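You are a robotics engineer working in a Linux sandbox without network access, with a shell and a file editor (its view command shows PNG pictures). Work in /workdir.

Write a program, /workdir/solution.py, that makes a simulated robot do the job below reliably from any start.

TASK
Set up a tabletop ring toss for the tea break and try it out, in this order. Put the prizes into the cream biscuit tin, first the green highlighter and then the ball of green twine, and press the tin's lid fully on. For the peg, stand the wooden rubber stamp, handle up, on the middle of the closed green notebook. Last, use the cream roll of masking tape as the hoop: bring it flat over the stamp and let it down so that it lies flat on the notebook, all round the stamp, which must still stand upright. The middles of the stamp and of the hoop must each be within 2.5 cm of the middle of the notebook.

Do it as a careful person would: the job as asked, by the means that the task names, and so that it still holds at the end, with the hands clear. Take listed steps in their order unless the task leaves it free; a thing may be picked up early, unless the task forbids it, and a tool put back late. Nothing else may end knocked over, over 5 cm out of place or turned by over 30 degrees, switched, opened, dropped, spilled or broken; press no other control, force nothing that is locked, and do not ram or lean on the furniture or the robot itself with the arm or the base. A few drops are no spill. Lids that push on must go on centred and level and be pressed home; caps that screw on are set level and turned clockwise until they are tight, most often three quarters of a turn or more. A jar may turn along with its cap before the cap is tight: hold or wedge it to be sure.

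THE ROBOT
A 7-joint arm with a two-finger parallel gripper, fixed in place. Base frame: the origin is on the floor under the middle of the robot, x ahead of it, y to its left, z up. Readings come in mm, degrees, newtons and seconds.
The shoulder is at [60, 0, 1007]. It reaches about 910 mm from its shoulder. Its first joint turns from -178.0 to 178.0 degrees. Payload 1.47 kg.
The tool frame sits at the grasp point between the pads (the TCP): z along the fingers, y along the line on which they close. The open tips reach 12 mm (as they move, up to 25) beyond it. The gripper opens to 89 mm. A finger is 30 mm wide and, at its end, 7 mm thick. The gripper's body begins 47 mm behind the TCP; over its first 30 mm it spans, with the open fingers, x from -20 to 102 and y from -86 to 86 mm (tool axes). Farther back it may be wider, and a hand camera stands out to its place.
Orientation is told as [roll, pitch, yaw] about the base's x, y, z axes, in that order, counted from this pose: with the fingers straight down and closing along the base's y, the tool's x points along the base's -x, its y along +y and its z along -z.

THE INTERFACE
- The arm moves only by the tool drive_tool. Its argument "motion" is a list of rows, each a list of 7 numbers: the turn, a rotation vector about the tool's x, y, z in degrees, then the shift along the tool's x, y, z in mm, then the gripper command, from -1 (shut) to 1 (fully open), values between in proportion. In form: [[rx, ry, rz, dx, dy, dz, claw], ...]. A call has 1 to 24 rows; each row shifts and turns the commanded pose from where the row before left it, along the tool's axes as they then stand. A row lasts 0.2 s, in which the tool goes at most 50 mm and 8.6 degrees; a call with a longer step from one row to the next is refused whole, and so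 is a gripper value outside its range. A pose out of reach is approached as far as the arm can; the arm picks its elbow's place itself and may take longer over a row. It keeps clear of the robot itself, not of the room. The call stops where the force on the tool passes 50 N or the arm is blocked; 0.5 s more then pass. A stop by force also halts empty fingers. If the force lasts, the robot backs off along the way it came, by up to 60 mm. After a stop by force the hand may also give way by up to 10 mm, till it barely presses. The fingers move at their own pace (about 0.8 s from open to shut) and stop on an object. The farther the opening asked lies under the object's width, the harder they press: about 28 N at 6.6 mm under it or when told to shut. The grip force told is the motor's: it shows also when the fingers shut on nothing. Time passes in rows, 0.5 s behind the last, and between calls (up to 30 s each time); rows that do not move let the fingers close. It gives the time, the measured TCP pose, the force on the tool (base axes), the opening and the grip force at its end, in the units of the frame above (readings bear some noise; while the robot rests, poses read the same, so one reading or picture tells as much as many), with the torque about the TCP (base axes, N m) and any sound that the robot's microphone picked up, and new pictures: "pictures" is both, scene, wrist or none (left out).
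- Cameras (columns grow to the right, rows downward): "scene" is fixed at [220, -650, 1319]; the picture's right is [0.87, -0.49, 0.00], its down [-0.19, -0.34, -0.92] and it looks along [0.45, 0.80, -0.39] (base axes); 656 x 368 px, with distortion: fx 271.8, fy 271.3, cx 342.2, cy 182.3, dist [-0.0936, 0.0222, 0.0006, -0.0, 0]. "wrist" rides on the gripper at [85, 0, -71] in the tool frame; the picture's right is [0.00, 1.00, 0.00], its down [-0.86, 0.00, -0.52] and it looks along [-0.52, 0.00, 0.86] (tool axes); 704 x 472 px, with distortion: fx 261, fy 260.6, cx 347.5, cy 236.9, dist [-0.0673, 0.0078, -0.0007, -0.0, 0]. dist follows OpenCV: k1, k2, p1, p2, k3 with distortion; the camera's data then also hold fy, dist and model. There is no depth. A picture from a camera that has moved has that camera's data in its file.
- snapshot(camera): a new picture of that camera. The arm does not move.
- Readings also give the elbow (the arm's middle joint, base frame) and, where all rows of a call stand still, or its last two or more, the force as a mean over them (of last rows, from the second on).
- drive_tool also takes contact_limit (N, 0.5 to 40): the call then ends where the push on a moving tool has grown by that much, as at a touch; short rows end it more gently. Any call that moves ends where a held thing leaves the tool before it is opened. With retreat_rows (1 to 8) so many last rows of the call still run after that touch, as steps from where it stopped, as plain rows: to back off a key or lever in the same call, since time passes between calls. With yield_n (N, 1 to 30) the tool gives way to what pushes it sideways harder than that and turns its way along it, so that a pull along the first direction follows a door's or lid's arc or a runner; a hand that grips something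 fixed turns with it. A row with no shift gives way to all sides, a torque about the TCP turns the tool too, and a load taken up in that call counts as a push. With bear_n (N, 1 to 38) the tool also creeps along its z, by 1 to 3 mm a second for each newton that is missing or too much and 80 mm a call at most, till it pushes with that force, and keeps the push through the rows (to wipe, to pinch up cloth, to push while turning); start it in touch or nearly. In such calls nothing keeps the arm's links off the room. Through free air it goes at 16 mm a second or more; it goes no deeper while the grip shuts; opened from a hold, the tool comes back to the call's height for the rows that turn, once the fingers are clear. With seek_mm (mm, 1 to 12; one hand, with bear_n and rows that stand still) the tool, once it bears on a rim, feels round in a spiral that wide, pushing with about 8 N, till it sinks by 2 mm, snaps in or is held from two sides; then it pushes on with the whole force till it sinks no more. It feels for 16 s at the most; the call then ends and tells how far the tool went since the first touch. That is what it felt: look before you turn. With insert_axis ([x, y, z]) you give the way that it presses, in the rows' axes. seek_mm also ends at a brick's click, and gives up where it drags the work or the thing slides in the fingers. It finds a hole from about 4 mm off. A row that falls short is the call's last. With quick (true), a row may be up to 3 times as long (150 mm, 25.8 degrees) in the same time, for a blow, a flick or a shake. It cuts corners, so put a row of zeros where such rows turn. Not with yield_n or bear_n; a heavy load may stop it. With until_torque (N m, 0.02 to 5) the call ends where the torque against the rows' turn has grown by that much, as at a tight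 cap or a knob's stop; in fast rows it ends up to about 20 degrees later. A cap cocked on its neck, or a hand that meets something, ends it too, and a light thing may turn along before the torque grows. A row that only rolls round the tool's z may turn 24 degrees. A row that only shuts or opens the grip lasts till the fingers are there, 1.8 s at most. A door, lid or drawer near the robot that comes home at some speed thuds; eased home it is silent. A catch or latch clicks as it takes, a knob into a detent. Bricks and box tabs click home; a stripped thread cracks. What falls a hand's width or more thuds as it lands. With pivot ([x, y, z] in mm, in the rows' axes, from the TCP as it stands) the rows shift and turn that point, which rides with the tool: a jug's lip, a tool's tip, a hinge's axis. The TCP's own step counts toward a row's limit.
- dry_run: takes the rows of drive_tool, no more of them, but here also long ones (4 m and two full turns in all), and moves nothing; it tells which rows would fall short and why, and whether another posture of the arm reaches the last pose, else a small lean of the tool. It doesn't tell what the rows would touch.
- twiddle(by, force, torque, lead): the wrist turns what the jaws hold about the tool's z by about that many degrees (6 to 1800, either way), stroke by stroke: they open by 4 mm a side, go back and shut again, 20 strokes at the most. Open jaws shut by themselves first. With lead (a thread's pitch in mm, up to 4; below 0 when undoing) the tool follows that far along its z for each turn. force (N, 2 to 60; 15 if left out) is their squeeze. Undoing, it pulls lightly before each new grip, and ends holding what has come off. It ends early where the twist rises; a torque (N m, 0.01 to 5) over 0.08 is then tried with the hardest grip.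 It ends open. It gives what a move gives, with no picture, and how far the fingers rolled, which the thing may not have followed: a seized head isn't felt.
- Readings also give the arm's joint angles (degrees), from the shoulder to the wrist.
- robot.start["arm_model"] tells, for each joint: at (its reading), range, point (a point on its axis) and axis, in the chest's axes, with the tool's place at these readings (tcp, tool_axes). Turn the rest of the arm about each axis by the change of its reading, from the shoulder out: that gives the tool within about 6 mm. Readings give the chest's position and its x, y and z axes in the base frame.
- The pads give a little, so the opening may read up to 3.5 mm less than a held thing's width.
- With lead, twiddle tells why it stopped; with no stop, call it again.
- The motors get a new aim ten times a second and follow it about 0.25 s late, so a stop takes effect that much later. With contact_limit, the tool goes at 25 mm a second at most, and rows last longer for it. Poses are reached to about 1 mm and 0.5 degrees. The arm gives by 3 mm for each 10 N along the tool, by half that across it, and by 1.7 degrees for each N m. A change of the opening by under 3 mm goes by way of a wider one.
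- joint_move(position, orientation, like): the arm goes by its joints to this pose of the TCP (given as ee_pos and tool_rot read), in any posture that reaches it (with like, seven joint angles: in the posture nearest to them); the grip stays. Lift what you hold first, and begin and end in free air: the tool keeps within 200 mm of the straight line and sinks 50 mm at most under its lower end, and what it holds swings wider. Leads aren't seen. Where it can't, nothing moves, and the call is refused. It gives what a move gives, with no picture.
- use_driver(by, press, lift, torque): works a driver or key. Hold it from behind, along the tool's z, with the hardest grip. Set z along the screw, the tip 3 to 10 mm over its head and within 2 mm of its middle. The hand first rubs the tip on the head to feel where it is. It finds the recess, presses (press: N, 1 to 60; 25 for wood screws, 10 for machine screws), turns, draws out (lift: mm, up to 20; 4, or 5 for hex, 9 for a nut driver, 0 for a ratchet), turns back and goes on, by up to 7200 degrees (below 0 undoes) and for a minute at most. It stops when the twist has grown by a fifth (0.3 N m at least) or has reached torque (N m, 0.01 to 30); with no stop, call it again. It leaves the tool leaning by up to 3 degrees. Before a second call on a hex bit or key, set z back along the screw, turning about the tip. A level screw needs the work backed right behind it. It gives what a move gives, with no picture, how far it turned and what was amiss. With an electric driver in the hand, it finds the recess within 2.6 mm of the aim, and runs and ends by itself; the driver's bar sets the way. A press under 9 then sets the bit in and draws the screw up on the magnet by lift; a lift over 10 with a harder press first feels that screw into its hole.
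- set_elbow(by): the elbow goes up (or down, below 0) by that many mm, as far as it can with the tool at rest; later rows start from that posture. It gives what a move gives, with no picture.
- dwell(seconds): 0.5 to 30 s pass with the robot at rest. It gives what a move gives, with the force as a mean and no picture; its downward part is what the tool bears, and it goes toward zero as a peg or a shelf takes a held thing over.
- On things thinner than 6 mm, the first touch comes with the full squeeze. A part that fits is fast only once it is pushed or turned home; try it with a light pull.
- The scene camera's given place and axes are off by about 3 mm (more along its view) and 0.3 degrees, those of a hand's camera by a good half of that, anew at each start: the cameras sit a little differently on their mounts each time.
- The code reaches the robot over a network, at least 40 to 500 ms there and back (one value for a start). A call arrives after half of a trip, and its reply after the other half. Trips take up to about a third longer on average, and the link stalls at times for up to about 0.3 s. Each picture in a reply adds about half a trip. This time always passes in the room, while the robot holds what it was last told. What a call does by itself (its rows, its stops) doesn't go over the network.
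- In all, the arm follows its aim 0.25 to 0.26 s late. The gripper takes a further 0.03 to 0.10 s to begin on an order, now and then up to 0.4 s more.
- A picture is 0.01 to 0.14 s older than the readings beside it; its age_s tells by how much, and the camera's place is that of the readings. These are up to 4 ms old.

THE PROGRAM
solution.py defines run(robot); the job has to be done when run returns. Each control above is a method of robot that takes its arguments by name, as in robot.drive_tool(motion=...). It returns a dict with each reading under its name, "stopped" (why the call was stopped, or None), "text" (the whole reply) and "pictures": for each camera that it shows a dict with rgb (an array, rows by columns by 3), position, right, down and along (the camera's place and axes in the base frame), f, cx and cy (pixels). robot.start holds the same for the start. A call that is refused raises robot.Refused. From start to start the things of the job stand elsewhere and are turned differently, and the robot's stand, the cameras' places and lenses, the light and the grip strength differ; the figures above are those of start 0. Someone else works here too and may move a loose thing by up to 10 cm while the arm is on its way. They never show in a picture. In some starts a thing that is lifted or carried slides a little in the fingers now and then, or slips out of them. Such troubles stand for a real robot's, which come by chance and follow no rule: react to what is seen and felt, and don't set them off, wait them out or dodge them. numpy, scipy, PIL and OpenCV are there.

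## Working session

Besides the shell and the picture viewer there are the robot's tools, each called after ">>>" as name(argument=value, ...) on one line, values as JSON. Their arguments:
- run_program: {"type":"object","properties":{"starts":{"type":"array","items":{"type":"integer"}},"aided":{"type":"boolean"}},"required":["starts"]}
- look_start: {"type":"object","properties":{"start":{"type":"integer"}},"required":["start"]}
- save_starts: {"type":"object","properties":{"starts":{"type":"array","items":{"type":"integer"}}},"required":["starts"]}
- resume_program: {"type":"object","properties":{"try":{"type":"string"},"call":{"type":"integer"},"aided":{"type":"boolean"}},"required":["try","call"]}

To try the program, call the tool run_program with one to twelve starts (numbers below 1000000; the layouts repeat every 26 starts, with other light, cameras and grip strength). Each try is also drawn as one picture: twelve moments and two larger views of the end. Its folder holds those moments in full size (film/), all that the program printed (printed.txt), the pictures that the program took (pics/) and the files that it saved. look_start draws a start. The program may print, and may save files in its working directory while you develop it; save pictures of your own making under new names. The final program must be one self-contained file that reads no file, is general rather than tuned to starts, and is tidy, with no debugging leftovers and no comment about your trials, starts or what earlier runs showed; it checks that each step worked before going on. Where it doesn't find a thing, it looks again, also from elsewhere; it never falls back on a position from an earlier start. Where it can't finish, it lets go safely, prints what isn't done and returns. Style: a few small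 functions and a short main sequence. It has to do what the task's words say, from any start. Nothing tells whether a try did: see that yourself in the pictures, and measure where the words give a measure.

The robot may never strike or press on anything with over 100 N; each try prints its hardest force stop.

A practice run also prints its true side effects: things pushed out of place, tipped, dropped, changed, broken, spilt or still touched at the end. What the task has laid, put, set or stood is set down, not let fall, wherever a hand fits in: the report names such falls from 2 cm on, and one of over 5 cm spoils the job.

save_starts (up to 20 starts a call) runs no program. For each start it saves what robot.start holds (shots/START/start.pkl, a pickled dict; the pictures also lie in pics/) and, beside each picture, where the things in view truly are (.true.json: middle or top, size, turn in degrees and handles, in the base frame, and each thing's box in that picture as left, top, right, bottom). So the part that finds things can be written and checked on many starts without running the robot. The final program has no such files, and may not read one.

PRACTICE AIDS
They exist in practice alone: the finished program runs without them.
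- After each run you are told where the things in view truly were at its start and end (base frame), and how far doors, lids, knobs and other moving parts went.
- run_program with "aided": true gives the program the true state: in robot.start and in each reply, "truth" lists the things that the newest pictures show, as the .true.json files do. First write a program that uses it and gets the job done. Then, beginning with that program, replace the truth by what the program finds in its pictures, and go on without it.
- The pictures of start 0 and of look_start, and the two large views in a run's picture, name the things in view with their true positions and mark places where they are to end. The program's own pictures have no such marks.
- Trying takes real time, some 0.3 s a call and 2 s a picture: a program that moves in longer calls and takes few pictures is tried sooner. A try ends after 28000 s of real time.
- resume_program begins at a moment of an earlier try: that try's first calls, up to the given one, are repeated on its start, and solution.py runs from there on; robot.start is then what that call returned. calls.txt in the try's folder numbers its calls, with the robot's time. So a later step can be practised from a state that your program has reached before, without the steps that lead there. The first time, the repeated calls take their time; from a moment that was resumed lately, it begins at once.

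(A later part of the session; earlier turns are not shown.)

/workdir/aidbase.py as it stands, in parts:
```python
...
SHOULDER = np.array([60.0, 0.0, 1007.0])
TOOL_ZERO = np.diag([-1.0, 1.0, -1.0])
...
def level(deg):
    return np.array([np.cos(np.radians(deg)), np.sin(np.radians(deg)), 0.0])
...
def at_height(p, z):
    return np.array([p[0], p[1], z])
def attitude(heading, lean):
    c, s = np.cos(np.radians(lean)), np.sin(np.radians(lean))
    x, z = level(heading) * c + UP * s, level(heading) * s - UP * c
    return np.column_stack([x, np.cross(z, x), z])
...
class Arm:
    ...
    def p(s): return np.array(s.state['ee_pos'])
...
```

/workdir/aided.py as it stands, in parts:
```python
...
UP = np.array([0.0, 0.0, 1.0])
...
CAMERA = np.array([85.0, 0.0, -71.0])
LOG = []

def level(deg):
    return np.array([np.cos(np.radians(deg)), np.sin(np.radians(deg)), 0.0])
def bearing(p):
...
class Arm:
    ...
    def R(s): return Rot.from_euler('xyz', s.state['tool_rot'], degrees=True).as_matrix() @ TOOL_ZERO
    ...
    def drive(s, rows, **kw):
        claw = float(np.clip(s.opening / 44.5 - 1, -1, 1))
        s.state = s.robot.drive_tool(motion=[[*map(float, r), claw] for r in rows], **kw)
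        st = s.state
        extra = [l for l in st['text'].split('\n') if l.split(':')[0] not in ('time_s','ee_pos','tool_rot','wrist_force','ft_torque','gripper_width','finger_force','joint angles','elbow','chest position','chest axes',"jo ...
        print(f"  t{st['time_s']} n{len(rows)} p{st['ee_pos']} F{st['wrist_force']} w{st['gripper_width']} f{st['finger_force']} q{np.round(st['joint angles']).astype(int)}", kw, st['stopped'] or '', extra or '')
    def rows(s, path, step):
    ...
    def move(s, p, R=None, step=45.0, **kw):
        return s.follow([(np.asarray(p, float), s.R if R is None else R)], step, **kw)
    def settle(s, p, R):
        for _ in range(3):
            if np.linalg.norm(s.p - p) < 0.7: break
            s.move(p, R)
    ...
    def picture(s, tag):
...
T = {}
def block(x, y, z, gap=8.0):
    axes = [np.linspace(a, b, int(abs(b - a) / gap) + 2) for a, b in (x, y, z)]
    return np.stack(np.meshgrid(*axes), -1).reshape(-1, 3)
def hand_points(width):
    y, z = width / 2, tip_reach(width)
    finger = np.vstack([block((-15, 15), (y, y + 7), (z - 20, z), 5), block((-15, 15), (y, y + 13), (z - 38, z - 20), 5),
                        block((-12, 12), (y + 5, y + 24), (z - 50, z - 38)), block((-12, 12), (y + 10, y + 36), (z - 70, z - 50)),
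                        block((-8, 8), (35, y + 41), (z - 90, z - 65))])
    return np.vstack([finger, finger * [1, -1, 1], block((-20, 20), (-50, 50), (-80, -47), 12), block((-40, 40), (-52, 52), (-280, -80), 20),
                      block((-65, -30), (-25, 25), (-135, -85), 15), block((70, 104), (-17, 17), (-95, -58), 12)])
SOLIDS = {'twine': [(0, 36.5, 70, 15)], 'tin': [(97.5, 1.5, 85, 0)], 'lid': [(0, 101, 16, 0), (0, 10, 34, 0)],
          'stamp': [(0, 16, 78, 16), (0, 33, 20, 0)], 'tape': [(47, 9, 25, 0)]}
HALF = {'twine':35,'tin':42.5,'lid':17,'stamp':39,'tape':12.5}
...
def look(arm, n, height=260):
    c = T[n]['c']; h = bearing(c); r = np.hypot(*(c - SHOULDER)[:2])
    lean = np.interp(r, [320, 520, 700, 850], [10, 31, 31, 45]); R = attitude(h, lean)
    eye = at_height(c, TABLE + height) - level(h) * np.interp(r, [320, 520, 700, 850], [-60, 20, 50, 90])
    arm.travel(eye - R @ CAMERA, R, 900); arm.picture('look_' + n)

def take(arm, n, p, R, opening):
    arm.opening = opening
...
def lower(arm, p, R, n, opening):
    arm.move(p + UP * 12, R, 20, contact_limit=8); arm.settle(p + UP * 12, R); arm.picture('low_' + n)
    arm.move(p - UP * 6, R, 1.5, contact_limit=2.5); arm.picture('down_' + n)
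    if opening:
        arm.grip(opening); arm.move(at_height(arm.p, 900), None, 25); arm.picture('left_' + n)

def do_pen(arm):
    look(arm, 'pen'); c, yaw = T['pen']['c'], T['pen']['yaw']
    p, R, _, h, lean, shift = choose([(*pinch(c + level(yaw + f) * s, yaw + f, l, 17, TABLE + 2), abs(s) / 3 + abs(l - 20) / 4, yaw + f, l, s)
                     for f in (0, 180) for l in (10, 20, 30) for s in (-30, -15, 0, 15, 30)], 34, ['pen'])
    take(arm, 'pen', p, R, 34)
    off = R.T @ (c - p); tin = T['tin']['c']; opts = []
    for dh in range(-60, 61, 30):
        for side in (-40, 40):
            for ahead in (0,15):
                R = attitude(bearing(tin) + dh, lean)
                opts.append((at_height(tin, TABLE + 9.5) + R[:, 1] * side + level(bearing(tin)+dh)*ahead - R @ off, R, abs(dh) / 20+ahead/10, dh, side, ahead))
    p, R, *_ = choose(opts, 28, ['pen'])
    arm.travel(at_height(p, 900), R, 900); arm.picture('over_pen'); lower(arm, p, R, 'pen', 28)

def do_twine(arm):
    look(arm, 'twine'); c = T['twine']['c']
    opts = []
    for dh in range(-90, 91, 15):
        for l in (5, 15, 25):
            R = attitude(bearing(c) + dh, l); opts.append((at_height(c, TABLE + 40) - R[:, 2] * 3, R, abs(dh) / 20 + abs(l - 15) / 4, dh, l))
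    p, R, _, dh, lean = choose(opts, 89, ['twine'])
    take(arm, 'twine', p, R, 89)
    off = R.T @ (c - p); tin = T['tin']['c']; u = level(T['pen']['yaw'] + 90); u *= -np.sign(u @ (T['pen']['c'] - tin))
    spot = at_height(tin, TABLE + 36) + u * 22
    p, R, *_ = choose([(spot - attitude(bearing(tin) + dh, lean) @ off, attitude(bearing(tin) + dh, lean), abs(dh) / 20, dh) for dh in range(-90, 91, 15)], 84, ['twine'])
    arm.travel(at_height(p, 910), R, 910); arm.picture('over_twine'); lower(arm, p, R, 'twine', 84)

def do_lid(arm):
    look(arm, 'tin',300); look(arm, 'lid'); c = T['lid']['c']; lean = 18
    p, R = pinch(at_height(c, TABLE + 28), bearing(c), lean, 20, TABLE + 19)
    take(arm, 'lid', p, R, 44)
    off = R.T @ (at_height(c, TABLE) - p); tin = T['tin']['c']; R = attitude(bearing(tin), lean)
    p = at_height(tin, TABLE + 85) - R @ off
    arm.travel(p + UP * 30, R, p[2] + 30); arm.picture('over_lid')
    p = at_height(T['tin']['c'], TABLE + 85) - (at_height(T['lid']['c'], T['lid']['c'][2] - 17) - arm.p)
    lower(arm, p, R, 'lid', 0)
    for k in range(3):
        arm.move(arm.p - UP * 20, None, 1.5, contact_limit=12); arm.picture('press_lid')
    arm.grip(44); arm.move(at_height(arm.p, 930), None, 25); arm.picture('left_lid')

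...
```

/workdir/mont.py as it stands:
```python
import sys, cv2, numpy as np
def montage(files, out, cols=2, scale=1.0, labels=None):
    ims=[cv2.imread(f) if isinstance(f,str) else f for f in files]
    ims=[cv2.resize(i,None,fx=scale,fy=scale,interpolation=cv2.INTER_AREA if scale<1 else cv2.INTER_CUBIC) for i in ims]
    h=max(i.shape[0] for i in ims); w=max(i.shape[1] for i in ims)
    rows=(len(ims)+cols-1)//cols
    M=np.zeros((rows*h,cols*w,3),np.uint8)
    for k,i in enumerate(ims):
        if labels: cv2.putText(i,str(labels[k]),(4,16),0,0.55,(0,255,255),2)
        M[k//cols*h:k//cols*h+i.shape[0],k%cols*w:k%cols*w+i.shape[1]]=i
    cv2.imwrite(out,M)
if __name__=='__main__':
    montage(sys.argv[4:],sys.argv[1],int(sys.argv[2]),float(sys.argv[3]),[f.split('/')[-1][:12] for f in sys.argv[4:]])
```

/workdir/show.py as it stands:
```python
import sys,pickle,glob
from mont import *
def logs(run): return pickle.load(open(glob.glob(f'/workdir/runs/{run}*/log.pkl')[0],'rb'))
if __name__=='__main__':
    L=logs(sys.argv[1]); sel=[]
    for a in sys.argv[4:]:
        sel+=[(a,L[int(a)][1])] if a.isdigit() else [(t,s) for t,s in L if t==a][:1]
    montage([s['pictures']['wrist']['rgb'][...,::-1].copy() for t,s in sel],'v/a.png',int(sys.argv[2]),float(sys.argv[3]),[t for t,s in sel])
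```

```bash
cd /workdir; grep -v "pen\|twine\|^$" runs/008_start0/printed.txt | cut -c1-270 | tail -n +6
```

```text
offset [0, 4]
  t90.5 n1 p[435.9, 514.0, 890.5] F[-0.3, -0.3, -2.0] w21.4 f28.5  [-0.04, -0.02, 0.0] 
  t92.7 n15 p[434.8, 513.6, 880.2] F[0.5, 0.2, -0.8] w21.4 f28.1 STOP [-0.02, -0.01, 0.02] 
   truth touch lid [439.0, 518.0, 850.0] -72.0 2 in hand [-3.6  0.6 30.6]
  t99.6 n2 p[438.2, 513.1, 868.1] F[-0.4, -1.4, -1.0] w21.4 f27.8 STOP [-0.02, -0.04, 0.06] ['mean force: [-0.19, -0.42, 5.95]', 'the tool went since the first touch: [3.2, -2.6, -11.5]', 'heard: snap']
   truth seek tin [442.0, 519.0, 792.0] -122.0 0 in hand [-17.8   0.4  74.3]
   truth seek lid [442.0, 519.0, 838.0] -71.0 0 in hand [-3.  -0.  30.8]
  t101.3 n4 p[438.7, 513.3, 876.2] F[0.5, 0.2, -1.2] w21.4 f28.1  [0.01, 0.0, 0.01] ['heard: pop']
  t102.9 n5 p[437.9, 512.1, 912.2] F[-0.7, 0.1, -1.9] w21.4 f28.0  [-0.02, 0.01, 0.02] 
   truth up lid [442.0, 517.0, 881.0] -72.0 1 in hand [-3.7  0.1 31.6]
offset [-5, 0]
  t104.2 n1 p[433.6, 516.0, 891.3] F[-0.6, -0.1, 0.1] w21.4 f27.8  [-0.01, 0.03, -0.01] 
  t106.3 n15 p[432.5, 514.2, 880.8] F[-0.8, -0.6, -1.0] w21.4 f28.4 STOP [0.0, -0.04, -0.02] 
   truth touch lid [437.0, 520.0, 850.0] -72.0 2 in hand [-2.6  0.1 31.6]
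  t115.5 n2 p[434.2, 516.9, 868.0] F[-0.1, -0.5, 1.0] w21.4 f27.6 STOP [-0.02, -0.03, -0.01] ['mean force: [-0.29, -0.84, 7.0]', 'the tool went since the first touch: [2.2, 1.3, -11.0]', 'heard: snap']
   truth seek tin [438.0, 522.0, 792.0] -123.0 0 in hand [-17.2   0.8  74.3]
   truth seek lid [438.0, 522.0, 838.0] -72.0 0 in hand [-3.1  0.3 30.5]
  t117.2 n4 p[435.2, 517.8, 875.2] F[-0.2, -0.1, -2.3] w21.4 f27.5  [0.01, 0.0, 0.01] ['heard: pop']
  t118.9 n5 p[434.3, 518.1, 913.2] F[0.5, 0.0, -1.4] w21.4 f28.0  [-0.03, 0.0, 0.0] 
   truth up lid [438.0, 523.0, 883.0] -71.0 1 in hand [-3.6 -0.1 30.6]
offset [4, -4]
  t120.1 n1 p[439.0, 512.7, 888.9] F[0.8, 0.5, -1.8] w21.4 f27.5  [-0.03, -0.03, -0.02] 
  t122.2 n14 p[439.3, 513.4, 881.7] F[-1.0, 0.7, -1.1] w21.4 f27.5 STOP [-0.09, -0.01, 0.03] 
   truth touch lid [444.0, 519.0, 852.0] -71.0 0 in hand [-2.2  0.6 30.5]
  t127.4 n2 p[437.4, 516.2, 868.0] F[-0.9, 0.8, -0.3] w21.4 f28.0 STOP [-0.05, 0.01, 0.05] ['mean force: [-0.22, -0.54, 5.65]', 'the tool went since the first touch: [-2.9, 2.2, -13.6]', 'heard: snap']
   truth seek tin [441.0, 521.0, 792.0] -123.0 0 in hand [-17.8  -1.3  74.1]
   truth seek lid [441.0, 521.0, 838.0] -70.0 0 in hand [-3.6 -0.4 30.4]
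  t129.1 n4 p[437.3, 515.8, 875.4] F[0.5, 0.1, -1.8] w21.4 f27.3  [-0.02, 0.03, 0.03] ['heard: pop']
  t130.8 n5 p[437.2, 515.7, 912.5] F[0.0, 0.9, -0.2] w21.4 f28.1  [0.01, -0.02, -0.02] 
   truth up lid [441.0, 521.0, 882.0] -71.0 1 in hand [-3.2 -0.2 31. ]
```

```bash
cd /workdir; python3 - <<'E'
s=open('aided.py').read()
s=s.replace("block((-8, 8), (35, y + 41), (z - 90, z - 65))","block((-8, 8), (35, 53 + 0.75 * y), (-70, -43))").replace("block((-20, 20), (-50, 50), (-80, -47), 12)","block((-20, 20), (-52, 52), (-80, -47), 12)")
s=s.replace("for side in (-40, 40):","for side in (-25, 25):").replace("TABLE + 9.5","TABLE + 12.5").replace("TABLE + 36) + u * 22","TABLE + 39) + u * 33").replace(", (0, 33, 20, 0)]","]")
s=s.replace("""    lower(arm, p, R, 'lid', 0)
    for k in range(3):
        arm.move(arm.p - UP * 20, None, 1.5, contact_limit=12); arm.picture('press_lid')
""","""    arm.move(p + UP * 8, R); arm.move(p - UP * 20, R, 2, contact_limit=3); arm.picture('down_lid')
    arm.drive([[0]*6]*2, bear_n=20, seek_mm=7, insert_axis=(arm.R.T@-UP).tolist()); arm.picture('press_lid')
""")
s=s.replace("if np.linalg.norm(s.p - p) < 0.7: break","if np.linalg.norm(s.p - p) < 1.3: break").replace("range(3):\n            if np","range(2):\n            if np")
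s=s.replace("st['stopped'] or '', extra or '')","'STOP' if st['stopped'] else '', [e[:200] for e in extra if 'changed by as much' not in e and 'mean force' not in e] or '')")
s=s.replace("LOG = []","LOG = []\nimport builtins\nOUT=open('out.txt','w')\ndef print(*a): builtins.print(*a,file=OUT,flush=True)")
s=s.replace("arm.picture('look_' + n)\n","arm.picture('look_' + n)\n    if np.linalg.norm(T[n]['c']-c)>20: look(arm,n,height)\n")
open('aided.py','w').write(s); open('solution.py','w').write(s)
E
```

```text
(no output)
```

>>> run_program(starts=[2,4,7,11,14,15,20,9], aided=true)

```text
start 2: the program ran to its end; ended at 163 s after 122 calls; force stops 0; side effects: none; picture: runs/009_start2/film.png
truly, at the start (base frame, mm): highlighter middle [187.0, 380.0, 758.0], turned 37.0 degrees; biscuit tin middle [422.0, 476.0, 792.0], turned -38.0 degrees; ball of twine middle [273.0, 366.0, 785.0], turned 45.0 degrees; rubber stamp middle [543.0, 361.0, 789.0], turned -45.0 degrees; notebook middle [463.0, 189.0, 756.0], turned -138.0 degrees; masking tape middle [668.0, -99.0, 762.0], turned -179.0 degrees
truly, at the end (base frame, mm): biscuit tin middle [421.0, 478.0, 792.0], turned -38.0 degrees; rubber stamp middle [463.0, 189.0, 802.0], turned -148.0 degrees; notebook middle [463.0, 189.0, 756.0], turned -138.0 degrees; masking tape middle [463.0, 189.0, 775.0], turned -141.0 degrees; lid middle [422.0, 479.0, 837.0], turned -75.0 degrees; order card middle [707.0, 212.0, 750.0], turned -43.0 degrees; ink pad middle [816.0, 102.0, 757.0], turned -45.0 degrees
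truly, parts that move: top green box blank tuck flap turns from 90 (shut) to 0 (open) degrees: -0.1 at the start, -0.1 to -0.1 on the way, -0.1 at the end; green box blank tuck flap turns from 90 (shut) to 0 (open) degrees: 0 at the start, 0 to 0 on the way, 0 at the end; green box blank tuck flap turns from 90 (shut) to 0 (open) degrees: -0 at the start, -0 to -0 on the way, -0 at the end; green box blank tuck flap turns from 90 (shut) to 0 (open) degrees: 0 at the start, 0 to 0 on the way, 0 at the end; top green box blank left dust flap turns from 90 (shut) to 0 (open) degrees: 0 at the start, 0 to 0 on the way, 0 at the end; top green box blank lid turns from 90 (shut) to 0 (open) degrees: 0 at the start, 0 to 0 on the way, 0 at the end; desk fan speed dial turns from 0 (shut) to 120 (open) degrees: 0 at the start, 0 to 0 on the way, 0 at the end; desk fan vanes turns from 0 (shut) to 180 (open) degrees: -0 at the start, -0 to -0 on the way, -0 at the end

start 4: the program ran to its end; ended at 153 s after 119 calls; force stops 0; side effects: none; picture: runs/009_start4/film.png
truly, at the start (base frame, mm): highlighter middle [410.0, 355.0, 758.0], turned 28.0 degrees; biscuit tin middle [600.0, 290.0, 792.0], turned -90.0 degrees; ball of twine middle [342.0, 229.0, 785.0], turned 85.0 degrees; rubber stamp middle [750.0, -127.0, 789.0], turned -90.0 degrees; notebook middle [457.0, 21.0, 756.0], turned 13.0 degrees; masking tape middle [382.0, -298.0, 762.0], turned 159.0 degrees
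truly, at the end (base frame, mm): biscuit tin middle [601.0, 290.0, 792.0], turned -90.0 degrees; rubber stamp middle [457.0, 20.0, 802.0], turned -122.0 degrees; notebook middle [457.0, 21.0, 756.0], turned 13.0 degrees; masking tape middle [457.0, 21.0, 775.0], turned -104.0 degrees; order card middle [600.0, -150.0, 750.0], turned -88.0 degrees; lid middle [602.0, 290.0, 837.0], turned -114.0 degrees; ink pad middle [599.0, -305.0, 757.0], turned -90.0 degrees; desk fan speed dial middle [815.0, 110.0, 797.0], turned to 0.0 degrees (shut 0.0, open 120.0); round sticker middle [746.0, -197.0, 751.0], turned -90.0 degrees; desk fan vanes middle [843.0, 110.0, 1015.0], turned to -0.0 degrees (shut 0.0, open 180.0); ink pad lid middle [671.0, -305.0, 752.0], turned to 180.0 degrees (shut 0.0, open 180.0); round sticker middle [746.0, -235.0, 751.0], turned -90.0 degrees; round sticker middle [784.0, -197.0, 751.0], turned -90.0 degrees
truly, parts that move: desk fan vanes turns from 0 (shut) to 180 (open) degrees: -0 at the start, -0 to -0 on the way, -0 at the end; top green box blank tuck flap turns from 90 (shut) to 0 (open) degrees: -0.1 at the start, -0.1 to -0.1 on the way, -0.1 at the end; green box blank tuck flap turns from 90 (shut) to 0 (open) degrees: 0 at the start, 0 to 0 on the way, 0 at the end; green box blank tuck flap turns from 90 (shut) to 0 (open) degrees: -0 at the start, -0 to -0 on the way, -0 at the end; top green box blank left dust flap turns from 90 (shut) to 0 (open) degrees: 0 at the start, 0 to 0 on the way, 0 at the end; green box blank tuck flap turns from 90 (shut) to 0 (open) degrees: 0 at the start, 0 to 0 on the way, 0 at the end; top green box blank lid turns from 90 (shut) to 0 (open) degrees: 0 at the start, 0 to 0 on the way,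 0 at the end; top green box blank left back hook flap turns from 90 (shut) to 0 (open) degrees: -0 at the start, -0 to -0 on the way, -0 at the end

start 7: the program ran to its end; ended at 168 s after 119 calls; force stops 0; side effects: none; picture: runs/009_start7/film.png
truly, at the start (base frame, mm): highlighter middle [235.0, 392.0, 758.0], turned 34.0 degrees; biscuit tin middle [428.0, 463.0, 792.0], turned -38.0 degrees; ball of twine middle [314.0, 289.0, 785.0], turned -159.0 degrees; rubber stamp middle [594.0, 519.0, 789.0], turned -45.0 degrees; notebook middle [491.0, 200.0, 756.0], turned 118.0 degrees; masking tape middle [741.0, -92.0, 762.0], turned -44.0 degrees; desk fan vanes middle [730.0, 533.0, 1015.0], turned to -0.0 degrees (shut 0.0, open 180.0)
truly, at the end (base frame, mm): biscuit tin middle [428.0, 464.0, 792.0], turned -38.0 degrees; rubber stamp middle [491.0, 200.0, 802.0], turned -64.0 degrees; notebook middle [491.0, 200.0, 756.0], turned 118.0 degrees; masking tape middle [492.0, 201.0, 775.0], turned -103.0 degrees; lid middle [428.0, 464.0, 838.0], turned -72.0 degrees; order card middle [742.0, 177.0, 750.0], turned -43.0 degrees; desk fan speed dial middle [710.0, 513.0, 797.0], turned to 0.0 degrees (shut 0.0, open 120.0); ink pad middle [851.0, 67.0, 757.0], turned -45.0 degrees
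truly, parts that move: desk fan vanes turns from 0 (shut) to 180 (open) degrees: -0 at the start, -0 to -0 on the way, -0 at the end; top green box blank tuck flap turns from 90 (shut) to 0 (open) degrees: -0.1 at the start, -0.1 to -0.1 on the way, -0.1 at the end; green box blank tuck flap turns from 90 (shut) to 0 (open) degrees: -0.1 at the start, -0.1 to -0.1 on the way, -0.1 at the end; green box blank tuck flap turns from 90 (shut) to 0 (open) degrees: 0 at the start, 0 to 0 on the way, 0 at the end; green box blank tuck flap turns from 90 (shut) to 0 (open) degrees: 0 at the start, 0 to 0 on the way, 0 at the end; green box blank tuck flap turns from 90 (shut) to 0 (open) degrees: -0 at the start, -0 to -0 on the way, -0 at the end; top green box blank left dust flap turns from 90 (shut) to 0 (open) degrees: 0 at the start, 0 to 0 on the way, 0 at the end; green box blank tuck flap turns from 90 (shut) to 0 (open) degrees: 0 at the start, 0 to 0 on the way, 0 at the end

start 11: the program ran to its end; ended at 146 s after 120 calls; force stops 0; side effects: none; picture: runs/009_start11/film.png
truly, at the start (base frame, mm): highlighter middle [472.0, 34.0, 758.0], turned -93.0 degrees; biscuit tin middle [726.0, 59.0, 792.0], turned -163.0 degrees; ball of twine middle [532.0, 151.0, 785.0], turned 176.0 degrees; rubber stamp middle [879.0, -79.0, 789.0], turned -90.0 degrees; notebook middle [571.0, -238.0, 756.0], turned 13.0 degrees; masking tape middle [496.0, -543.0, 762.0], turned 31.0 degrees; lid middle [600.0, 310.0, 767.0], turned -90.0 degrees
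truly, at the end (base frame, mm): biscuit tin middle [727.0, 59.0, 792.0], turned -163.0 degrees; rubber stamp middle [571.0, -238.0, 802.0], turned -111.0 degrees; notebook middle [571.0, -238.0, 756.0], turned 13.0 degrees; masking tape middle [571.0, -239.0, 775.0], turned -31.0 degrees; order card middle [750.0, -350.0, 750.0], turned -88.0 degrees; lid middle [727.0, 59.0, 838.0], turned -115.0 degrees; ink pad middle [749.0, -505.0, 757.0], turned -90.0 degrees
truly, parts that move: top green box blank left dust flap turns from 90 (shut) to 0 (open) degrees: 0 at the start, 0 to 0 on the way, 0 at the end; desk fan speed dial turns from 0 (shut) to 120 (open) degrees: 0 at the start, 0 to 0 on the way, 0 at the end; top green box blank tuck flap turns from 90 (shut) to 0 (open) degrees: -0.1 at the start, -0.1 to -0.1 on the way, -0.1 at the end; top green box blank left back hook flap turns from 90 (shut) to 0 (open) degrees: -0 at the start, -0 to -0 on the way, -0 at the end; desk fan vanes turns from 0 (shut) to 180 (open) degrees: -0 at the start, -0 to -0 on the way, -0 at the end; top green box blank lid turns from 90 (shut) to 0 (open) degrees: 0 at the start, 0 to 0 on the way, 0 at the end; top green box blank back wall turns from 90 (shut) to 0 (open) degrees: -0 at the start, -0 to -0 on the way, -0 at the end; top green box blank left side wall turns from 90 (shut) to 0 (open) degrees: 0 at the start, 0 to 0 on the way, 0 at the end

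start 14: the program ran to its end; ended at 135 s after 124 calls; force stops 0; side effects: none; picture: runs/009_start14/film.png
truly, at the start (base frame, mm): highlighter middle [278.0, 356.0, 758.0], turned 35.0 degrees; biscuit tin middle [466.0, 523.0, 792.0], turned -45.0 degrees; ball of twine middle [332.0, 296.0, 785.0], turned -34.0 degrees; rubber stamp middle [694.0, 162.0, 789.0], turned -45.0 degrees; notebook middle [541.0, 257.0, 756.0], turned -62.0 degrees; masking tape middle [764.0, -113.0, 762.0], turned 18.0 degrees; lid middle [205.0, 573.0, 767.0], turned -45.0 degrees
truly, at the end (base frame, mm): biscuit tin middle [469.0, 524.0, 792.0], turned -45.0 degrees; rubber stamp middle [540.0, 255.0, 802.0], turned -16.0 degrees; notebook middle [541.0, 257.0, 756.0], turned -62.0 degrees; masking tape middle [540.0, 254.0, 775.0], turned 7.0 degrees; lid middle [469.0, 524.0, 838.0], turned -69.0 degrees; order card middle [778.0, 212.0, 750.0], turned -43.0 degrees; desk fan speed dial middle [746.0, 548.0, 797.0], turned to 0.0 degrees (shut 0.0, open 120.0); ink pad middle [887.0, 102.0, 757.0], turned -45.0 degrees
truly, parts that move: top green box blank tuck flap turns from 90 (shut) to 0 (open) degrees: -0.1 at the start, -0.1 to -0.1 on the way, -0.1 at the end; green box blank tuck flap turns from 90 (shut) to 0 (open) degrees: 0 at the start, 0 to 0 on the way, 0 at the end; green box blank tuck flap turns from 90 (shut) to 0 (open) degrees: -0 at the start, -0 to -0 on the way, -0 at the end; top green box blank left dust flap turns from 90 (shut) to 0 (open) degrees: 0 at the start, 0 to 0 on the way, 0 at the end; green box blank tuck flap turns from 90 (shut) to 0 (open) degrees: 0 at the start, 0 to 0 on the way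, 0 at the end; desk fan speed dial turns from 0 (shut) to 120 (open) degrees: 0 at the start, 0 to 0 on the way, 0 at the end; top green box blank lid turns from 90 (shut) to 0 (open) degrees: 0 at the start, 0 to 0 on the way, 0 at the end; green box blank left dust flap turns from 90 (shut) to 0 (open) degrees: 0 at the start, 0 to 0 on the way, 0 at the end

start 15: the program ran to its end; ended at 191 s after 122 calls; force stops 0; side effects: none; picture: runs/009_start15/film.png
truly, at the start (base frame, mm): highlighter middle [196.0, 431.0, 758.0], turned -116.0 degrees; biscuit tin middle [431.0, 559.0, 792.0], turned -45.0 degrees; ball of twine middle [324.0, 342.0, 785.0], turned -153.0 degrees; rubber stamp middle [610.0, 509.0, 789.0], turned -45.0 degrees; notebook middle [444.0, 211.0, 756.0], turned -42.0 degrees; masking tape middle [621.0, 331.0, 762.0], turned -68.0 degrees; lid middle [169.0, 608.0, 767.0], turned -45.0 degrees
truly, at the end (base frame, mm): biscuit tin middle [432.0, 559.0, 792.0], turned -45.0 degrees; rubber stamp middle [452.0, 205.0, 802.0], turned -59.0 degrees; notebook middle [444.0, 211.0, 756.0], turned -42.0 degrees; masking tape middle [450.0, 207.0, 775.0], turned -161.0 degrees; order card middle [742.0, 248.0, 750.0], turned -43.0 degrees; lid middle [432.0, 559.0, 838.0], turned -69.0 degrees
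truly, parts that move: top green box blank tuck flap turns from 90 (shut) to 0 (open) degrees: -0.1 at the start, -0.1 to -0.1 on the way, -0.1 at the end; green box blank tuck flap turns from 90 (shut) to 0 (open) degrees: -0.1 at the start, -0.1 to -0.1 on the way, -0.1 at the end; green box blank tuck flap turns from 90 (shut) to 0 (open) degrees: 0 at the start, 0 to 0 on the way, 0 at the end; green box blank tuck flap turns from 90 (shut) to 0 (open) degrees: 0 at the start, 0 to 0 on the way, 0 at the end; green box blank tuck flap turns from 90 (shut) to 0 (open) degrees: -0 at the start, -0 to -0 on the way, -0 at the end; green box blank tuck flap turns from 90 (shut) to 0 (open) degrees: 0 at the start, 0 to 0 on the way, 0 at the end; top green box blank left dust flap turns from 90 (shut) to 0 (open) degrees: 0 at the start, 0 to 0 on the way, 0 at the end; top green box blank lid turns from 90 (shut) to 0 (open) degrees: 0 at the start, 0 to 0 on the way, 0 at the end

start 20: the program ran to its end; ended at 145 s after 115 calls; force stops 0; side effects: none; picture: runs/009_start20/film.png
truly, at the start (base frame, mm): highlighter middle [339.0, 374.0, 758.0], turned 177.0 degrees; biscuit tin middle [580.0, 246.0, 792.0], turned -4.0 degrees; ball of twine middle [383.0, 270.0, 785.0], turned 109.0 degrees; rubber stamp middle [751.0, -85.0, 789.0], turned -90.0 degrees; notebook middle [420.0, 30.0, 756.0], turned -90.0 degrees; masking tape middle [402.0, -143.0, 762.0], turned -132.0 degrees; order card middle [600.0, -150.0, 750.0], turned -88.0 degrees; ink pad middle [599.0, -305.0, 757.0], turned -90.0 degrees; desk fan vanes middle [843.0, 110.0, 1015.0], turned to -0.0 degrees (shut 0.0, open 180.0); ink pad lid middle [671.0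, -305.0, 752.0], turned to 180.0 degrees (shut 0.0, open 180.0); round sticker middle [746.0, -197.0, 751.0], turned -90.0 degrees
truly, at the end (base frame, mm): highlighter middle [427.0, 328.0, 759.0], turned 179.0 degrees; biscuit tin middle [581.0, 247.0, 792.0], turned -4.0 degrees; rubber stamp middle [420.0, 30.0, 802.0], turned -123.0 degrees; notebook middle [420.0, 30.0, 756.0], turned -90.0 degrees; masking tape middle [421.0, 29.0, 775.0], turned -95.0 degrees; lid middle [582.0, 247.0, 837.0], turned -117.0 degrees; order card middle [600.0, -150.0, 750.0], turned -88.0 degrees; ink pad middle [599.0, -305.0, 757.0], turned -90.0 degrees; desk fan speed dial middle [815.0, 110.0, 797.0], turned to 0.0 degrees (shut 0.0, open 120.0); round sticker middle [746.0, -197.0, 751.0], turned -90.0 degrees
truly, parts that move: desk fan vanes turns from 0 (shut) to 180 (open) degrees: -0 at the start, -0 to -0 on the way, -0 at the end; ink pad lid turns from 0 (shut) to 180 (open) degrees: 180 at the start, 180 to 180 on the way, 180 at the end; top green box blank tuck flap turns from 90 (shut) to 0 (open) degrees: -0.1 at the start, -0.1 to -0.1 on the way, -0.1 at the end; green box blank tuck flap turns from 90 (shut) to 0 (open) degrees: 0 at the start, 0 to 0 on the way, 0 at the end; green box blank tuck flap turns from 90 (shut) to 0 (open) degrees: -0 at the start, -0 to -0 on the way, -0 at the end; green box blank tuck flap turns from 90 (shut) to 0 (open) degrees: 0 at the start, 0 to 0 on the way, 0 at the end; top green box blank left dust flap turns from 90 (shut) to 0 (open) degrees: 0 at the start, 0 to 0 on the way, 0 at the end; top green box blank lid turns from 90 (shut) to 0 (open) degrees: 0 at the start, 0 to 0 on the way, 0 at the end

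start 9: the program ran to its end; ended at 156 s after 125 calls; force stops 0; side effects: none; picture: runs/009_start9/film.png
truly, at the start (base frame, mm): highlighter middle [190.0, 506.0, 758.0], turned 42.0 degrees; biscuit tin middle [418.0, 580.0, 792.0], turned -54.0 degrees; ball of twine middle [259.0, 342.0, 785.0], turned -118.0 degrees; rubber stamp middle [664.0, 431.0, 789.0], turned -45.0 degrees; notebook middle [452.0, 283.0, 756.0], turned -45.0 degrees; masking tape middle [738.0, 63.0, 762.0], turned -21.0 degrees; order card middle [707.0, 283.0, 750.0], turned -43.0 degrees
truly, at the end (base frame, mm): biscuit tin middle [419.0, 581.0, 792.0], turned -54.0 degrees; rubber stamp middle [451.0, 282.0, 802.0], turned -45.0 degrees; notebook middle [452.0, 283.0, 756.0], turned -45.0 degrees; masking tape middle [703.0, -3.0, 762.0], turned -25.0 degrees; order card middle [707.0, 283.0, 750.0], turned -43.0 degrees; lid middle [419.0, 581.0, 838.0], turned -70.0 degrees; ink pad middle [816.0, 173.0, 757.0], turned -45.0 degrees
truly, parts that move: top green box blank tuck flap turns from 90 (shut) to 0 (open) degrees: -0.1 at the start, -0.1 to -0.1 on the way, -0.1 at the end; green box blank tuck flap turns from 90 (shut) to 0 (open) degrees: 0 at the start, -0.1 to 0 on the way, 0 at the end; top green box blank left dust flap turns from 90 (shut) to 0 (open) degrees: 0 at the start, 0 to 0 on the way, 0 at the end; top green box blank lid turns from 90 (shut) to 0 (open) degrees: 0 at the start, 0 to 0 on the way, 0 at the end; green box blank left back hook flap turns from 90 (shut) to 0 (open) degrees: -0 at the start, -0 to -0 on the way, -0 at the end; top green box blank left back hook flap turns from 90 (shut) to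 0 (open) degrees: -0 at the start, -0 to -0 on the way, -0 at the end; green box blank left back hook flap turns from 90 (shut) to 0 (open) degrees: -0 at the start, -0 to -0 on the way, -0 at the end; green box blank left back hook flap turns from 90 (shut) to 0 (open) degrees: -0 at the start, -0 to -0 on the way, -0 at the end
```

```bash
cd /workdir; for s in 2 4 7 11 14 15 20 9; do echo "== $s"; grep -E "heard|left the|slid|short|blocked|cost [0-9][0-9]" runs/009_start$s/out.txt | sed 's/ F\[[^]]*\]//; s/q\[[^]]*\]//; s/{.*}//' | cut -c1-170; done; echo; grep "truth.*pen" runs/009_start20/out.txt;  grep "truth.*tape \[" runs/009_start9/out.txt; grep "truth.* \(stamp\|tape\|lid\|twine\|pen\) \[.*hand \[" runs/009_start15/out.txt | grep -v "shut_\|low_"
```

```text
== 2
 chose [406. 497. 785.] (0, -25, 15) cost 21.5 clear 5.3
 chose [448. 457. 797.] (-90,) cost 13.8 clear 8.9
  t102.1 n1 p[418.6, 472.2, 868.3] w43.9 f0.2    ['heard: snap']
 chose [432. 223. 794.] (180,) cost 59.0 clear -7.4
== 4
 chose [618. 271. 785.] (0, 25, 15) cost 21.5 clear 5.3
 chose [585. 318. 797.] (90,) cost 13.8 clear 8.9
  t94.6 n1 p[596.6, 287.5, 868.2] w43.8 f0.0    ['heard: snap']
 chose [416.  37. 795.] (180,) cost 66.8 clear -7.9
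== 7
 chose [452. 453. 785.] (0, 25, 15) cost 21.5 clear 5.3
 chose [403. 483. 797.] (90,) cost 14.1 clear 8.8
  t101.6 n2 p[423.8, 458.3, 869.4] w21.3 f28.0   STOP ['the tool went since the first touch: [-0.2, 0.1, -1.1]', 'heard: snap', 'stopped in row 2: it sank and bears again
 chose [528. 226. 795.] (0,) cost 59.6 clear -7.9
== 11
 chose [731.  84. 785.] (0, -25, 15) cost 21.5 clear 5.3
 chose [729.  27. 797.] (-90,) cost 13.5 clear 9.0
  t89.9 n2 p[719.7, 57.8, 868.5] w21.3 f24.0   STOP ['the tool went since the first touch: [0.3, 0.1, -1.2]', 'heard: snap', 'stopped in row 2: it sank and bears again, o
 chose [ 615. -245.  795.] (0,) cost 59.2 clear -7.7
== 14
 chose [247. 334. 781.] (35.0, 20, -30) cost 10.0 clear 16.7
 chose [462. 477. 785.] (0, 25, 0) cost 39.7 clear -1.2
 chose [442. 541. 797.] (90,) cost 13.5 clear 9.0
  t82.4 n2 p[465.9, 519.7, 868.0] w21.1 f28.0   STOP ['the tool went since the first touch: [1.1, 0.0, -8.4]', 'heard: snap', 'stopped in row 2: it sank and bears again, 
 chose [547. 299. 794.] (0,) cost 61.9 clear -8.6
== 15
 chose [414. 578. 785.] (0, -25, 15) cost 21.5 clear 5.3
 chose [458. 541. 797.] (-90,) cost 14.2 clear 8.8
  t116.1 n2 p[428.4, 553.1, 868.2] w21.3 f24.2   STOP ['the tool went since the first touch: [0.3, 0.5, -1.2]', 'heard: snap', 'stopped in row 2: it sank and bears again,
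 chose [485. 235. 794.] (0,) cost 59.4 clear -7.8
== 20
 chose [575. 271. 785.] (0, -25, 15) cost 21.5 clear 5.3
 chose [579. 215. 797.] (-75,) cost 38.9 clear 0.3
  t89.7 n2 p[575.0, 244.3, 868.4] w21.1 f27.7   STOP ['the tool went since the first touch: [0.2, 0.2, -1.3]', 'heard: snap', 'stopped in row 2: it sank and bears again, 
 chose [417.  33. 832.] (-45,) cost 19.4 clear 90.8
 chose [454.  -1. 795.] (180,) cost 55.9 clear -6.6
== 9
 chose [400. 599. 785.] (0, -25, 15) cost 21.5 clear 5.3
 chose [445. 563. 797.] (-90,) cost 20.7 clear 8.9
  t89.0 n2 p[415.5, 576.3, 869.0] w21.0 f27.7   STOP ['the tool went since the first touch: [0.3, 0.2, -1.4]', 'heard: snap', 'stopped in row 2: it sank and bears again, 
  t141.0 n15 p[349.7, 563.3, 966.0] w0.0 f14.9    ['out of reach, approached as far as the arm can: row 8 (row 8: the arm is stretched; short by 8.0 mm and 0.0 degrees)']
  t141.8 n4 p[348.9, 563.8, 965.5] w0.0 f15.0    ['out of reach, approached as far as the arm can: row 1 (row 1: the arm is stretched; short by 19.0 mm and 0.0 degrees)']
  t142.6 n2 p[347.9, 565.0, 964.9] w0.0 f14.7    ['out of reach, approached as far as the arm can: row 1 (row 1: the arm is stretched; short by 38.0 mm and 0.0 degrees)']
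  t143.4 n2 p[347.4, 565.2, 964.6] w0.0 f14.8    ['out of reach, approached as far as the arm can: row 1 (row 1: the arm is stretched; short by 37.0 mm and 0.0 degrees)']
  t145.6 n24 p[341.9, 568.3, 960.6] w0.0 f15.0    ['out of reach, approached as far as the arm can: row 7 (row 7: the arm is stretched; short by 3.0 mm and 0.0 degrees)']
  t148.4 n24 p[333.1, 574.5, 954.0] w0.0 f15.0    ['out of reach, approached as far as the arm can: row 11 (row 11: the arm is stretched; short by 3.0 mm and 0.0 degrees)
  t150.4 n7 p[328.4, 577.0, 949.8] w0.0 f15.0    ['out of reach, approached as far as the arm can: row 6 (row 6: the arm is stretched; short by 3.0 mm and 0.0 degrees)']

   truth survey pen [339.0, 374.0, 758.0] 177.0 0 in hand 
   truth look_pen lid [450.0, 510.0, 767.0] -90.0 0 in hand 
   truth at_pen pen [427.0, 328.0, 759.0] 179.0 0 in hand 
   truth survey tape [738.0, 63.0, 762.0] -21.0 0 in hand 
   truth at_tape tape [703.0, -3.0, 762.0] -25.0 0 in hand 
   truth lifted_pen pen [196.0, 431.0, 788.0] -116.0 0 in hand [-0.8 -0.5 23.5]
   truth over_pen pen [419.0, 586.0, 878.0] -123.0 0 in hand [-0.2  0.  23.3]
   truth down_pen pen [418.0, 586.0, 763.0] -123.0 0 in hand [-0.3  0.  23.1]
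   truth lifted_twine twine [323.0, 343.0, 815.0] -153.0 0 in hand [0.2 0.1 7.5]
   truth over_twine twine [460.0, 541.0, 900.0] 122.0 0 in hand [-0.1 -0.3  6.7]
   truth down_twine twine [460.0, 541.0, 789.0] 122.0 1 in hand [-0.7 -0.2  7.3]
   truth lifted_lid lid [169.0, 609.0, 797.0] -45.0 0 in hand [-3.2 -0.1 31. ]
   truth over_lid lid [432.0, 559.0, 878.0] -68.0 0 in hand [-4.2 -0.7 30.6]
   truth down_lid lid [432.0, 558.0, 839.0] -69.0 0 in hand [-3.8  0.1 31.1]
   truth lifted_stamp stamp [609.0, 509.0, 818.0] -45.0 0 in hand [-11.9   0.1  28. ]
   truth over_stamp stamp [444.0, 211.0, 871.0] -59.0 0 in hand [-10.7   0.1  27.4]
   truth down_stamp stamp [451.0, 205.0, 806.0] -59.0 3 in hand [-10.    1.2  26.7]
   truth lifted_tape tape [618.0, 329.0, 793.0] -73.0 0 in hand [-7.1 44.6 18.8]
   truth over_tape tape [453.0, 206.0, 875.0] -161.0 0 in hand [-7.5 43.2 19.3]
   truth mid_tape tape [450.0, 206.0, 812.0] -161.0 0 in hand [-7.7 44.1 18.6]
   truth down_tape tape [450.0, 207.0, 776.0] -161.0 0 in hand [-7.4 44.3 19.2]
```

```bash
cd /workdir; sed -n '/do_stamp/,/do_tape/p' runs/009_start15/out.txt | tail -14 | cut -c1-150; for s in 2 4 7 11 14 20 9; do echo "== $s"; grep "truth \(lifted\|over\|down\|left\).*hand" runs/009_start$s/out.txt | awk '{split($2,a,"_"); if (a[2]==$3) print}' | sed 's/   truth //; s/in hand//' | awk '{printf "%s t%s %s%s%s | ", $1,$7,$8" ",$9" ",$10" "$11} END {print ""}' | cut -c1-900; done | head -8; python3 -c "
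import glob,re
for f in sorted(glob.glob('runs/009*/out.txt')):
    q=[[int(x) for x in m.split()] for m in re.findall(r'q\[([^]]*)\]',open(f).read())]
    import numpy as np; q=np.array(q); print(f,q.min(0),q.max(0))
"
```

```text
   truth lifted_stamp stamp [609.0, 509.0, 818.0] -45.0 0 in hand [-11.9   0.1  28. ]
 chose [440. 209. 832.] (0,) cost 4.4 clear 100.0
  t137.4 n11 p[440.2, 209.1, 900.1] F[-0.2, -0.9, -1.3] w31.0 f23.7 q[ 43 -15 -17 157 -18   8  13] {}  
   truth over_stamp stamp [444.0, 211.0, 871.0] -59.0 0 in hand [-10.7   0.1  27.4]
  t141.3 n3 p[439.2, 210.3, 843.6] F[-1.1, 1.5, -1.7] w31.0 f23.7 q[ 31  -3  -8 158 -25  -6  20] {'contact_limit': 8}  
  t142.5 n1 p[439.5, 208.9, 842.3] F[-3.7, 2.2, -3.5] w31.0 f24.6 q[ 29  -2  -6 158 -26  -6  21] {}  
  t143.7 n1 p[438.2, 213.4, 839.2] F[-3.3, 5.0, -7.7] w31.0 f23.5 q[ 31  -2  -8 158 -25  -6  20] {}  
   truth low_stamp stamp [435.0, 215.0, 808.0] -58.0 1 in hand [-17.2  -2.8  26.1]
  t147.5 n10 p[445.9, 203.6, 834.0] F[0.4, 0.5, -0.8] w31.0 f23.6 q[ 18   0   8 160  -4 -10   3] {'contact_limit': 2.5}  
   truth down_stamp stamp [451.0, 205.0, 806.0] -59.0 3 in hand [-10.    1.2  26.7]
  t149.7 n1 p[446.0, 203.5, 834.2] F[-0.3, -0.2, 0.9] w55.3 f0.1 q[ 18   0   8 160  -4 -10   3] {}  
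  t151.3 n3 p[446.8, 202.7, 898.8] F[-0.1, 0.0, -0.3] w55.3 f0.1 q[ 36 -14 -10 158 -10   5   7] {}  
   truth left_stamp stamp [451.0, 206.0, 802.0] -58.0 0 in hand 
do_tape
== 2
lifted_pen t1 [-1. -0.1 22.8]  | over_pen t0 [-1.1 -0.2 23.8]  | down_pen t0 [-0.4 0.1 23.2]  | lifted_twine t0 [0.1 0. 9. ] | over_twine t1 [-1. -0.1 8.9]  | down_twine t0 [-0.9 0. 8.7]  | lifted_lid t0 [-3.1 0.5 31.4]  | over_lid t0 [-2.9 0.1 32.2]  | down_lid t1 [-3. 0.6 31.5]  | lifted_stamp t0 [-11.1 0.2 29. ] | over_stamp t0 [-11.4 0.6 28.5]  | down_stamp t0 [-11.5 -0.1 28.4]  | lifted_tape t0 [-6.6 44.4 19.1]  | over_tape t0 [-7.1 43.9 20.1]  | down_tape t0 [-6.5 44.4 20. ] | 
== 4
lifted_pen t6 [-2.1 0.6 28.1]  | over_pen t6 [-2.4 -0. 28.1]  | down_pen t1 [-1.9 0.5 26.2]  | left_pen t0     | lifted_twine t0 [-1.3 -0.5 9.4]  | over_twine t1 [-2. -0.7 9.2]  | down_twine t0 [-1.7 -0.4 9.3]  | lifted_lid t0 [-3.4 0.3 31.2]  | over_lid t1 [-3.6 -0.6 30.9]  | down_lid t0 [-3.8 -0.5 31.3]  | lifted_stamp t0 [-11.1 0. 28. ] | over_stamp t0 [-11.3 -0.1 27.8]  | down_stamp t0 [-10.6 0.1 28.3]  | lifted_tape t0 [-7.2 44. 19.5]  | over_tape t0 [-8.1 44.3 19.6]  | down_tape t0 [-7.7 44.1 18.7]  | 
== 7
lifted_pen t1 [ 0.3 0.5 23.6] | over_pen t1 [ 0.2 -0.6 23.1] | down_pen t1 [ 0.1 0.1 22.4] | left_pen t0     | lifted_twine t0 [-1.4 -0.2 7. ] | over_twine t1 [-2.1 -0.7 7. ] | down_twine t1 [-1.6 0.2 7.5]  | left_twine t0     | lifted_lid t0 [-3.9 0.4 32.2]  | over_lid t0 [-2.6 -0.1 31.9]  | down_lid t0 [-3.1 0.3 32.4]  | lifted_stamp t0 [-10.8 0.2 27.7]  | over_stamp t0 [-10.8 -0.1 27.7]  | down_stamp t0 [-11.4 -0.5 27.4]  | lifted_tape t0 [-7.5 44.4 19.5]  | over_tape t0 [-7.3 44.6 19.7]  | down_tape t0 [-7.1 44.2 20. ] | 
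== 11
lifted_pen t1 [ 2.3 -0.4 22.8] | over_pen t2 [ 1.8 0.1 21.8] | down_pen t1 [ 1.5 -0.2 21.7] | left_pen t0     | lifted_twine t0 [-0.4 0.1 7.7]  | over_twine t1 [-1. 0.5 7.6]  | down_twine t0 [-1.4 0.1 7.9]  | lifted_lid t0 [-3. 0.2 31.6]  | over_lid t0 [-2.8 -0.7 31. ] | down_lid t0 [-2.9 0.1 31.4]  | lifted_stamp t0 [-14.1 0. 24.9]  | over_stamp t0 [-14.5 0.1 25.2]  | down_stamp t0 [-13.7 0.2 25.5]  | lifted_tape t0 [-7.6 44.8 19.3]  | over_tape t0 [-7.9 44.3 19.4]  | down_tape t1 [-7.5 43.5 20. ] | left_tape t0     | 
runs/009_start11/out.txt [-81 -35 -35  62 -54 -22 -20] [ 46  63  52 158  27  77 133]
runs/009_start14/out.txt [   2  -38 -126   67  -68   -8  -99] [158  55  21 160  53  72  86]
runs/009_start15/out.txt [  18  -43 -142   62  -34  -16  -23] [174  62   8 160  33  73  89]
runs/009_start2/out.txt [-147  -65   -7   88  -50  -35 -175] [ 47  37 176 158 174  70  68]
runs/009_start20/out.txt [-150  -49  -24   96  -37   11 -142] [ 24  31 148 164  89  60  67]
runs/009_start4/out.txt [ -38  -40 -111   85 -175  -51  -97] [ 66  41  47 161  12  64 175]
runs/009_start7/out.txt [ -12  -35 -146   85  -68  -12  -91] [175  49  52 159  29  61 104]
runs/009_start9/out.txt [-84 -34 -30  19 -98  -2 -22] [ 79  68 115 157  30 116 126]
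```

```bash
cd /workdir; python3 -c "
from show import *; from scipy.spatial.transform import Rotation as Rot
np.set_printoptions(precision=1,suppress=True,linewidth=200)
for run in ('009_start15','009_start4'):
  L=logs(run); o=[]
  for t,s in L:
    R=Rot.from_euler('xyz',s['tool_rot'],degrees=True).as_matrix()@np.diag([-1,1,-1.]); c=s['pictures']['wrist']
    o.append(R.T@(c['position']-s['ee_pos']))
  o=np.array(o); m=np.median(o,0); print(m, [(L[i][0],(o[i]-m).round(1).tolist()) for i in range(len(o)) if np.linalg.norm(o[i]-m)>0.8])
"; sed -n '/do_pen/,/over_pen/p' runs/009_start4/out.txt | cut -c1-120 | tail -9
cat aidbase.py > solution.py; cat >> solution.py <<'E'
def run(robot):
    arm=Arm(robot); az=30; R = attitude(az, 31); p = at_height(SHOULDER + level(az) * 500, 1000)
    arm.state = robot.joint_move(position=p.tolist(), orientation=Rot.from_matrix(R @ TOOL_ZERO).as_euler('xyz', degrees=True).tolist(), like=[az, -30, 0, 120, 0, 55, 0])
    s=robot.snapshot(camera='wrist'); print(list(s.keys()), s['text'][:300])
    def e(tag): print(tag,(arm.p-p).round(1),np.degrees(Rot.from_matrix(arm.R@R.T).as_rotvec()).round(1))
    e('jm')
    for k in range(8):
        d=np.array([[40,0,0],[0,45,0],[0,0,-45],[-30,-30,10]][k%4])*(1 if k<4 else -1)
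        arm.state=robot.drive_tool(motion=[[0,0,0,*map(float,R.T@d),1]]*3); p=p+3*d; e('move')
        arm.state=robot.dwell(seconds=0.5); e('   dwell')
        if k%2: arm.state=robot.drive_tool(motion=[[0,0,0,0,0,0,1]]); e('   zero')
E
```

```text
[ 85.6  -0.4 -70.8] [('survey', [-0.5, -0.8, -0.1]), ('look_twine', [0.9, -0.3, 0.1]), ('over_twine', [-0.8, -0.2, -0.2]), ('left_twine', [-0.9, 0.2, 0.0]), ('look_lid', [0.5, 1.3, 0.1]), ('look_stamp', [-0.1, 1.2, 0.2]), ('low_stamp', [-5.7, -5.5, -0.1]), ('mid_tape', [-0.9, 0.1, -0.8]), ('low_tape', [-0.6, 0.3, -0.5]), ('down_tape', [-0.7, 0.3, -0.6]), ('left_tape', [-1.2, -0.1, -0.4])]
[ 84.7  -0.  -71. ] [('over_twine', [0.4, -0.6, 0.7]), ('down_twine', [0.6, -0.6, 0.5]), ('left_twine', [0.7, -0.4, 0.3]), ('at_lid', [-0.5, -1.0, 0.1]), ('look_stamp', [0.0, 0.9, -0.5]), ('at_stamp', [-0.4, 0.5, 0.5]), ('low_stamp', [0.3, 1.0, 0.2]), ('lifted_tape', [0.5, 0.6, -0.0])]
  t18.2 n3 p[403.6, 351.1, 795.1] F[0.4, 1.1, -0.5] w34.3 f0.1 q[ 40  14   3 138 -37  10  50] {}  
  t19.7 n4 p[403.3, 350.9, 781.1] F[-0.4, -0.8, -0.3] w34.3 f0.1 q[ 41  17   1 138 -39   8  52] {'contact_limit': 6}  
  t21.3 n1 p[403.2, 351.2, 781.2] F[0.0, 0.6, 0.7] w15.7 f27.9 q[ 41  17   1 138 -39   8  52] {}  
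   truth shut_pen pen [410.0, 355.0, 759.0] 28.0 1 in hand [-0.2 -0.1 23.5]
  t22.6 n2 p[403.1, 351.9, 811.2] F[-0.1, 0.4, 0.5] w15.7 f20.2 q[ 37  12   7 139 -32  12  46] {}  
   truth lifted_pen pen [410.0, 355.0, 784.0] 28.0 6 in hand [-2.1  0.6 28.1]
 chose [618. 271. 785.] (0, 25, 15) cost 21.5 clear 5.3
  t25.6 n9 p[617.5, 271.6, 900.2] F[-0.2, -0.2, 0.5] w15.7 f28.3 q[ 19  20   7 109  -4  31   0] {}  
   truth over_pen pen [624.0, 275.0, 873.0] 28.0 6 in hand [-2.4 -0.  28.1]
```

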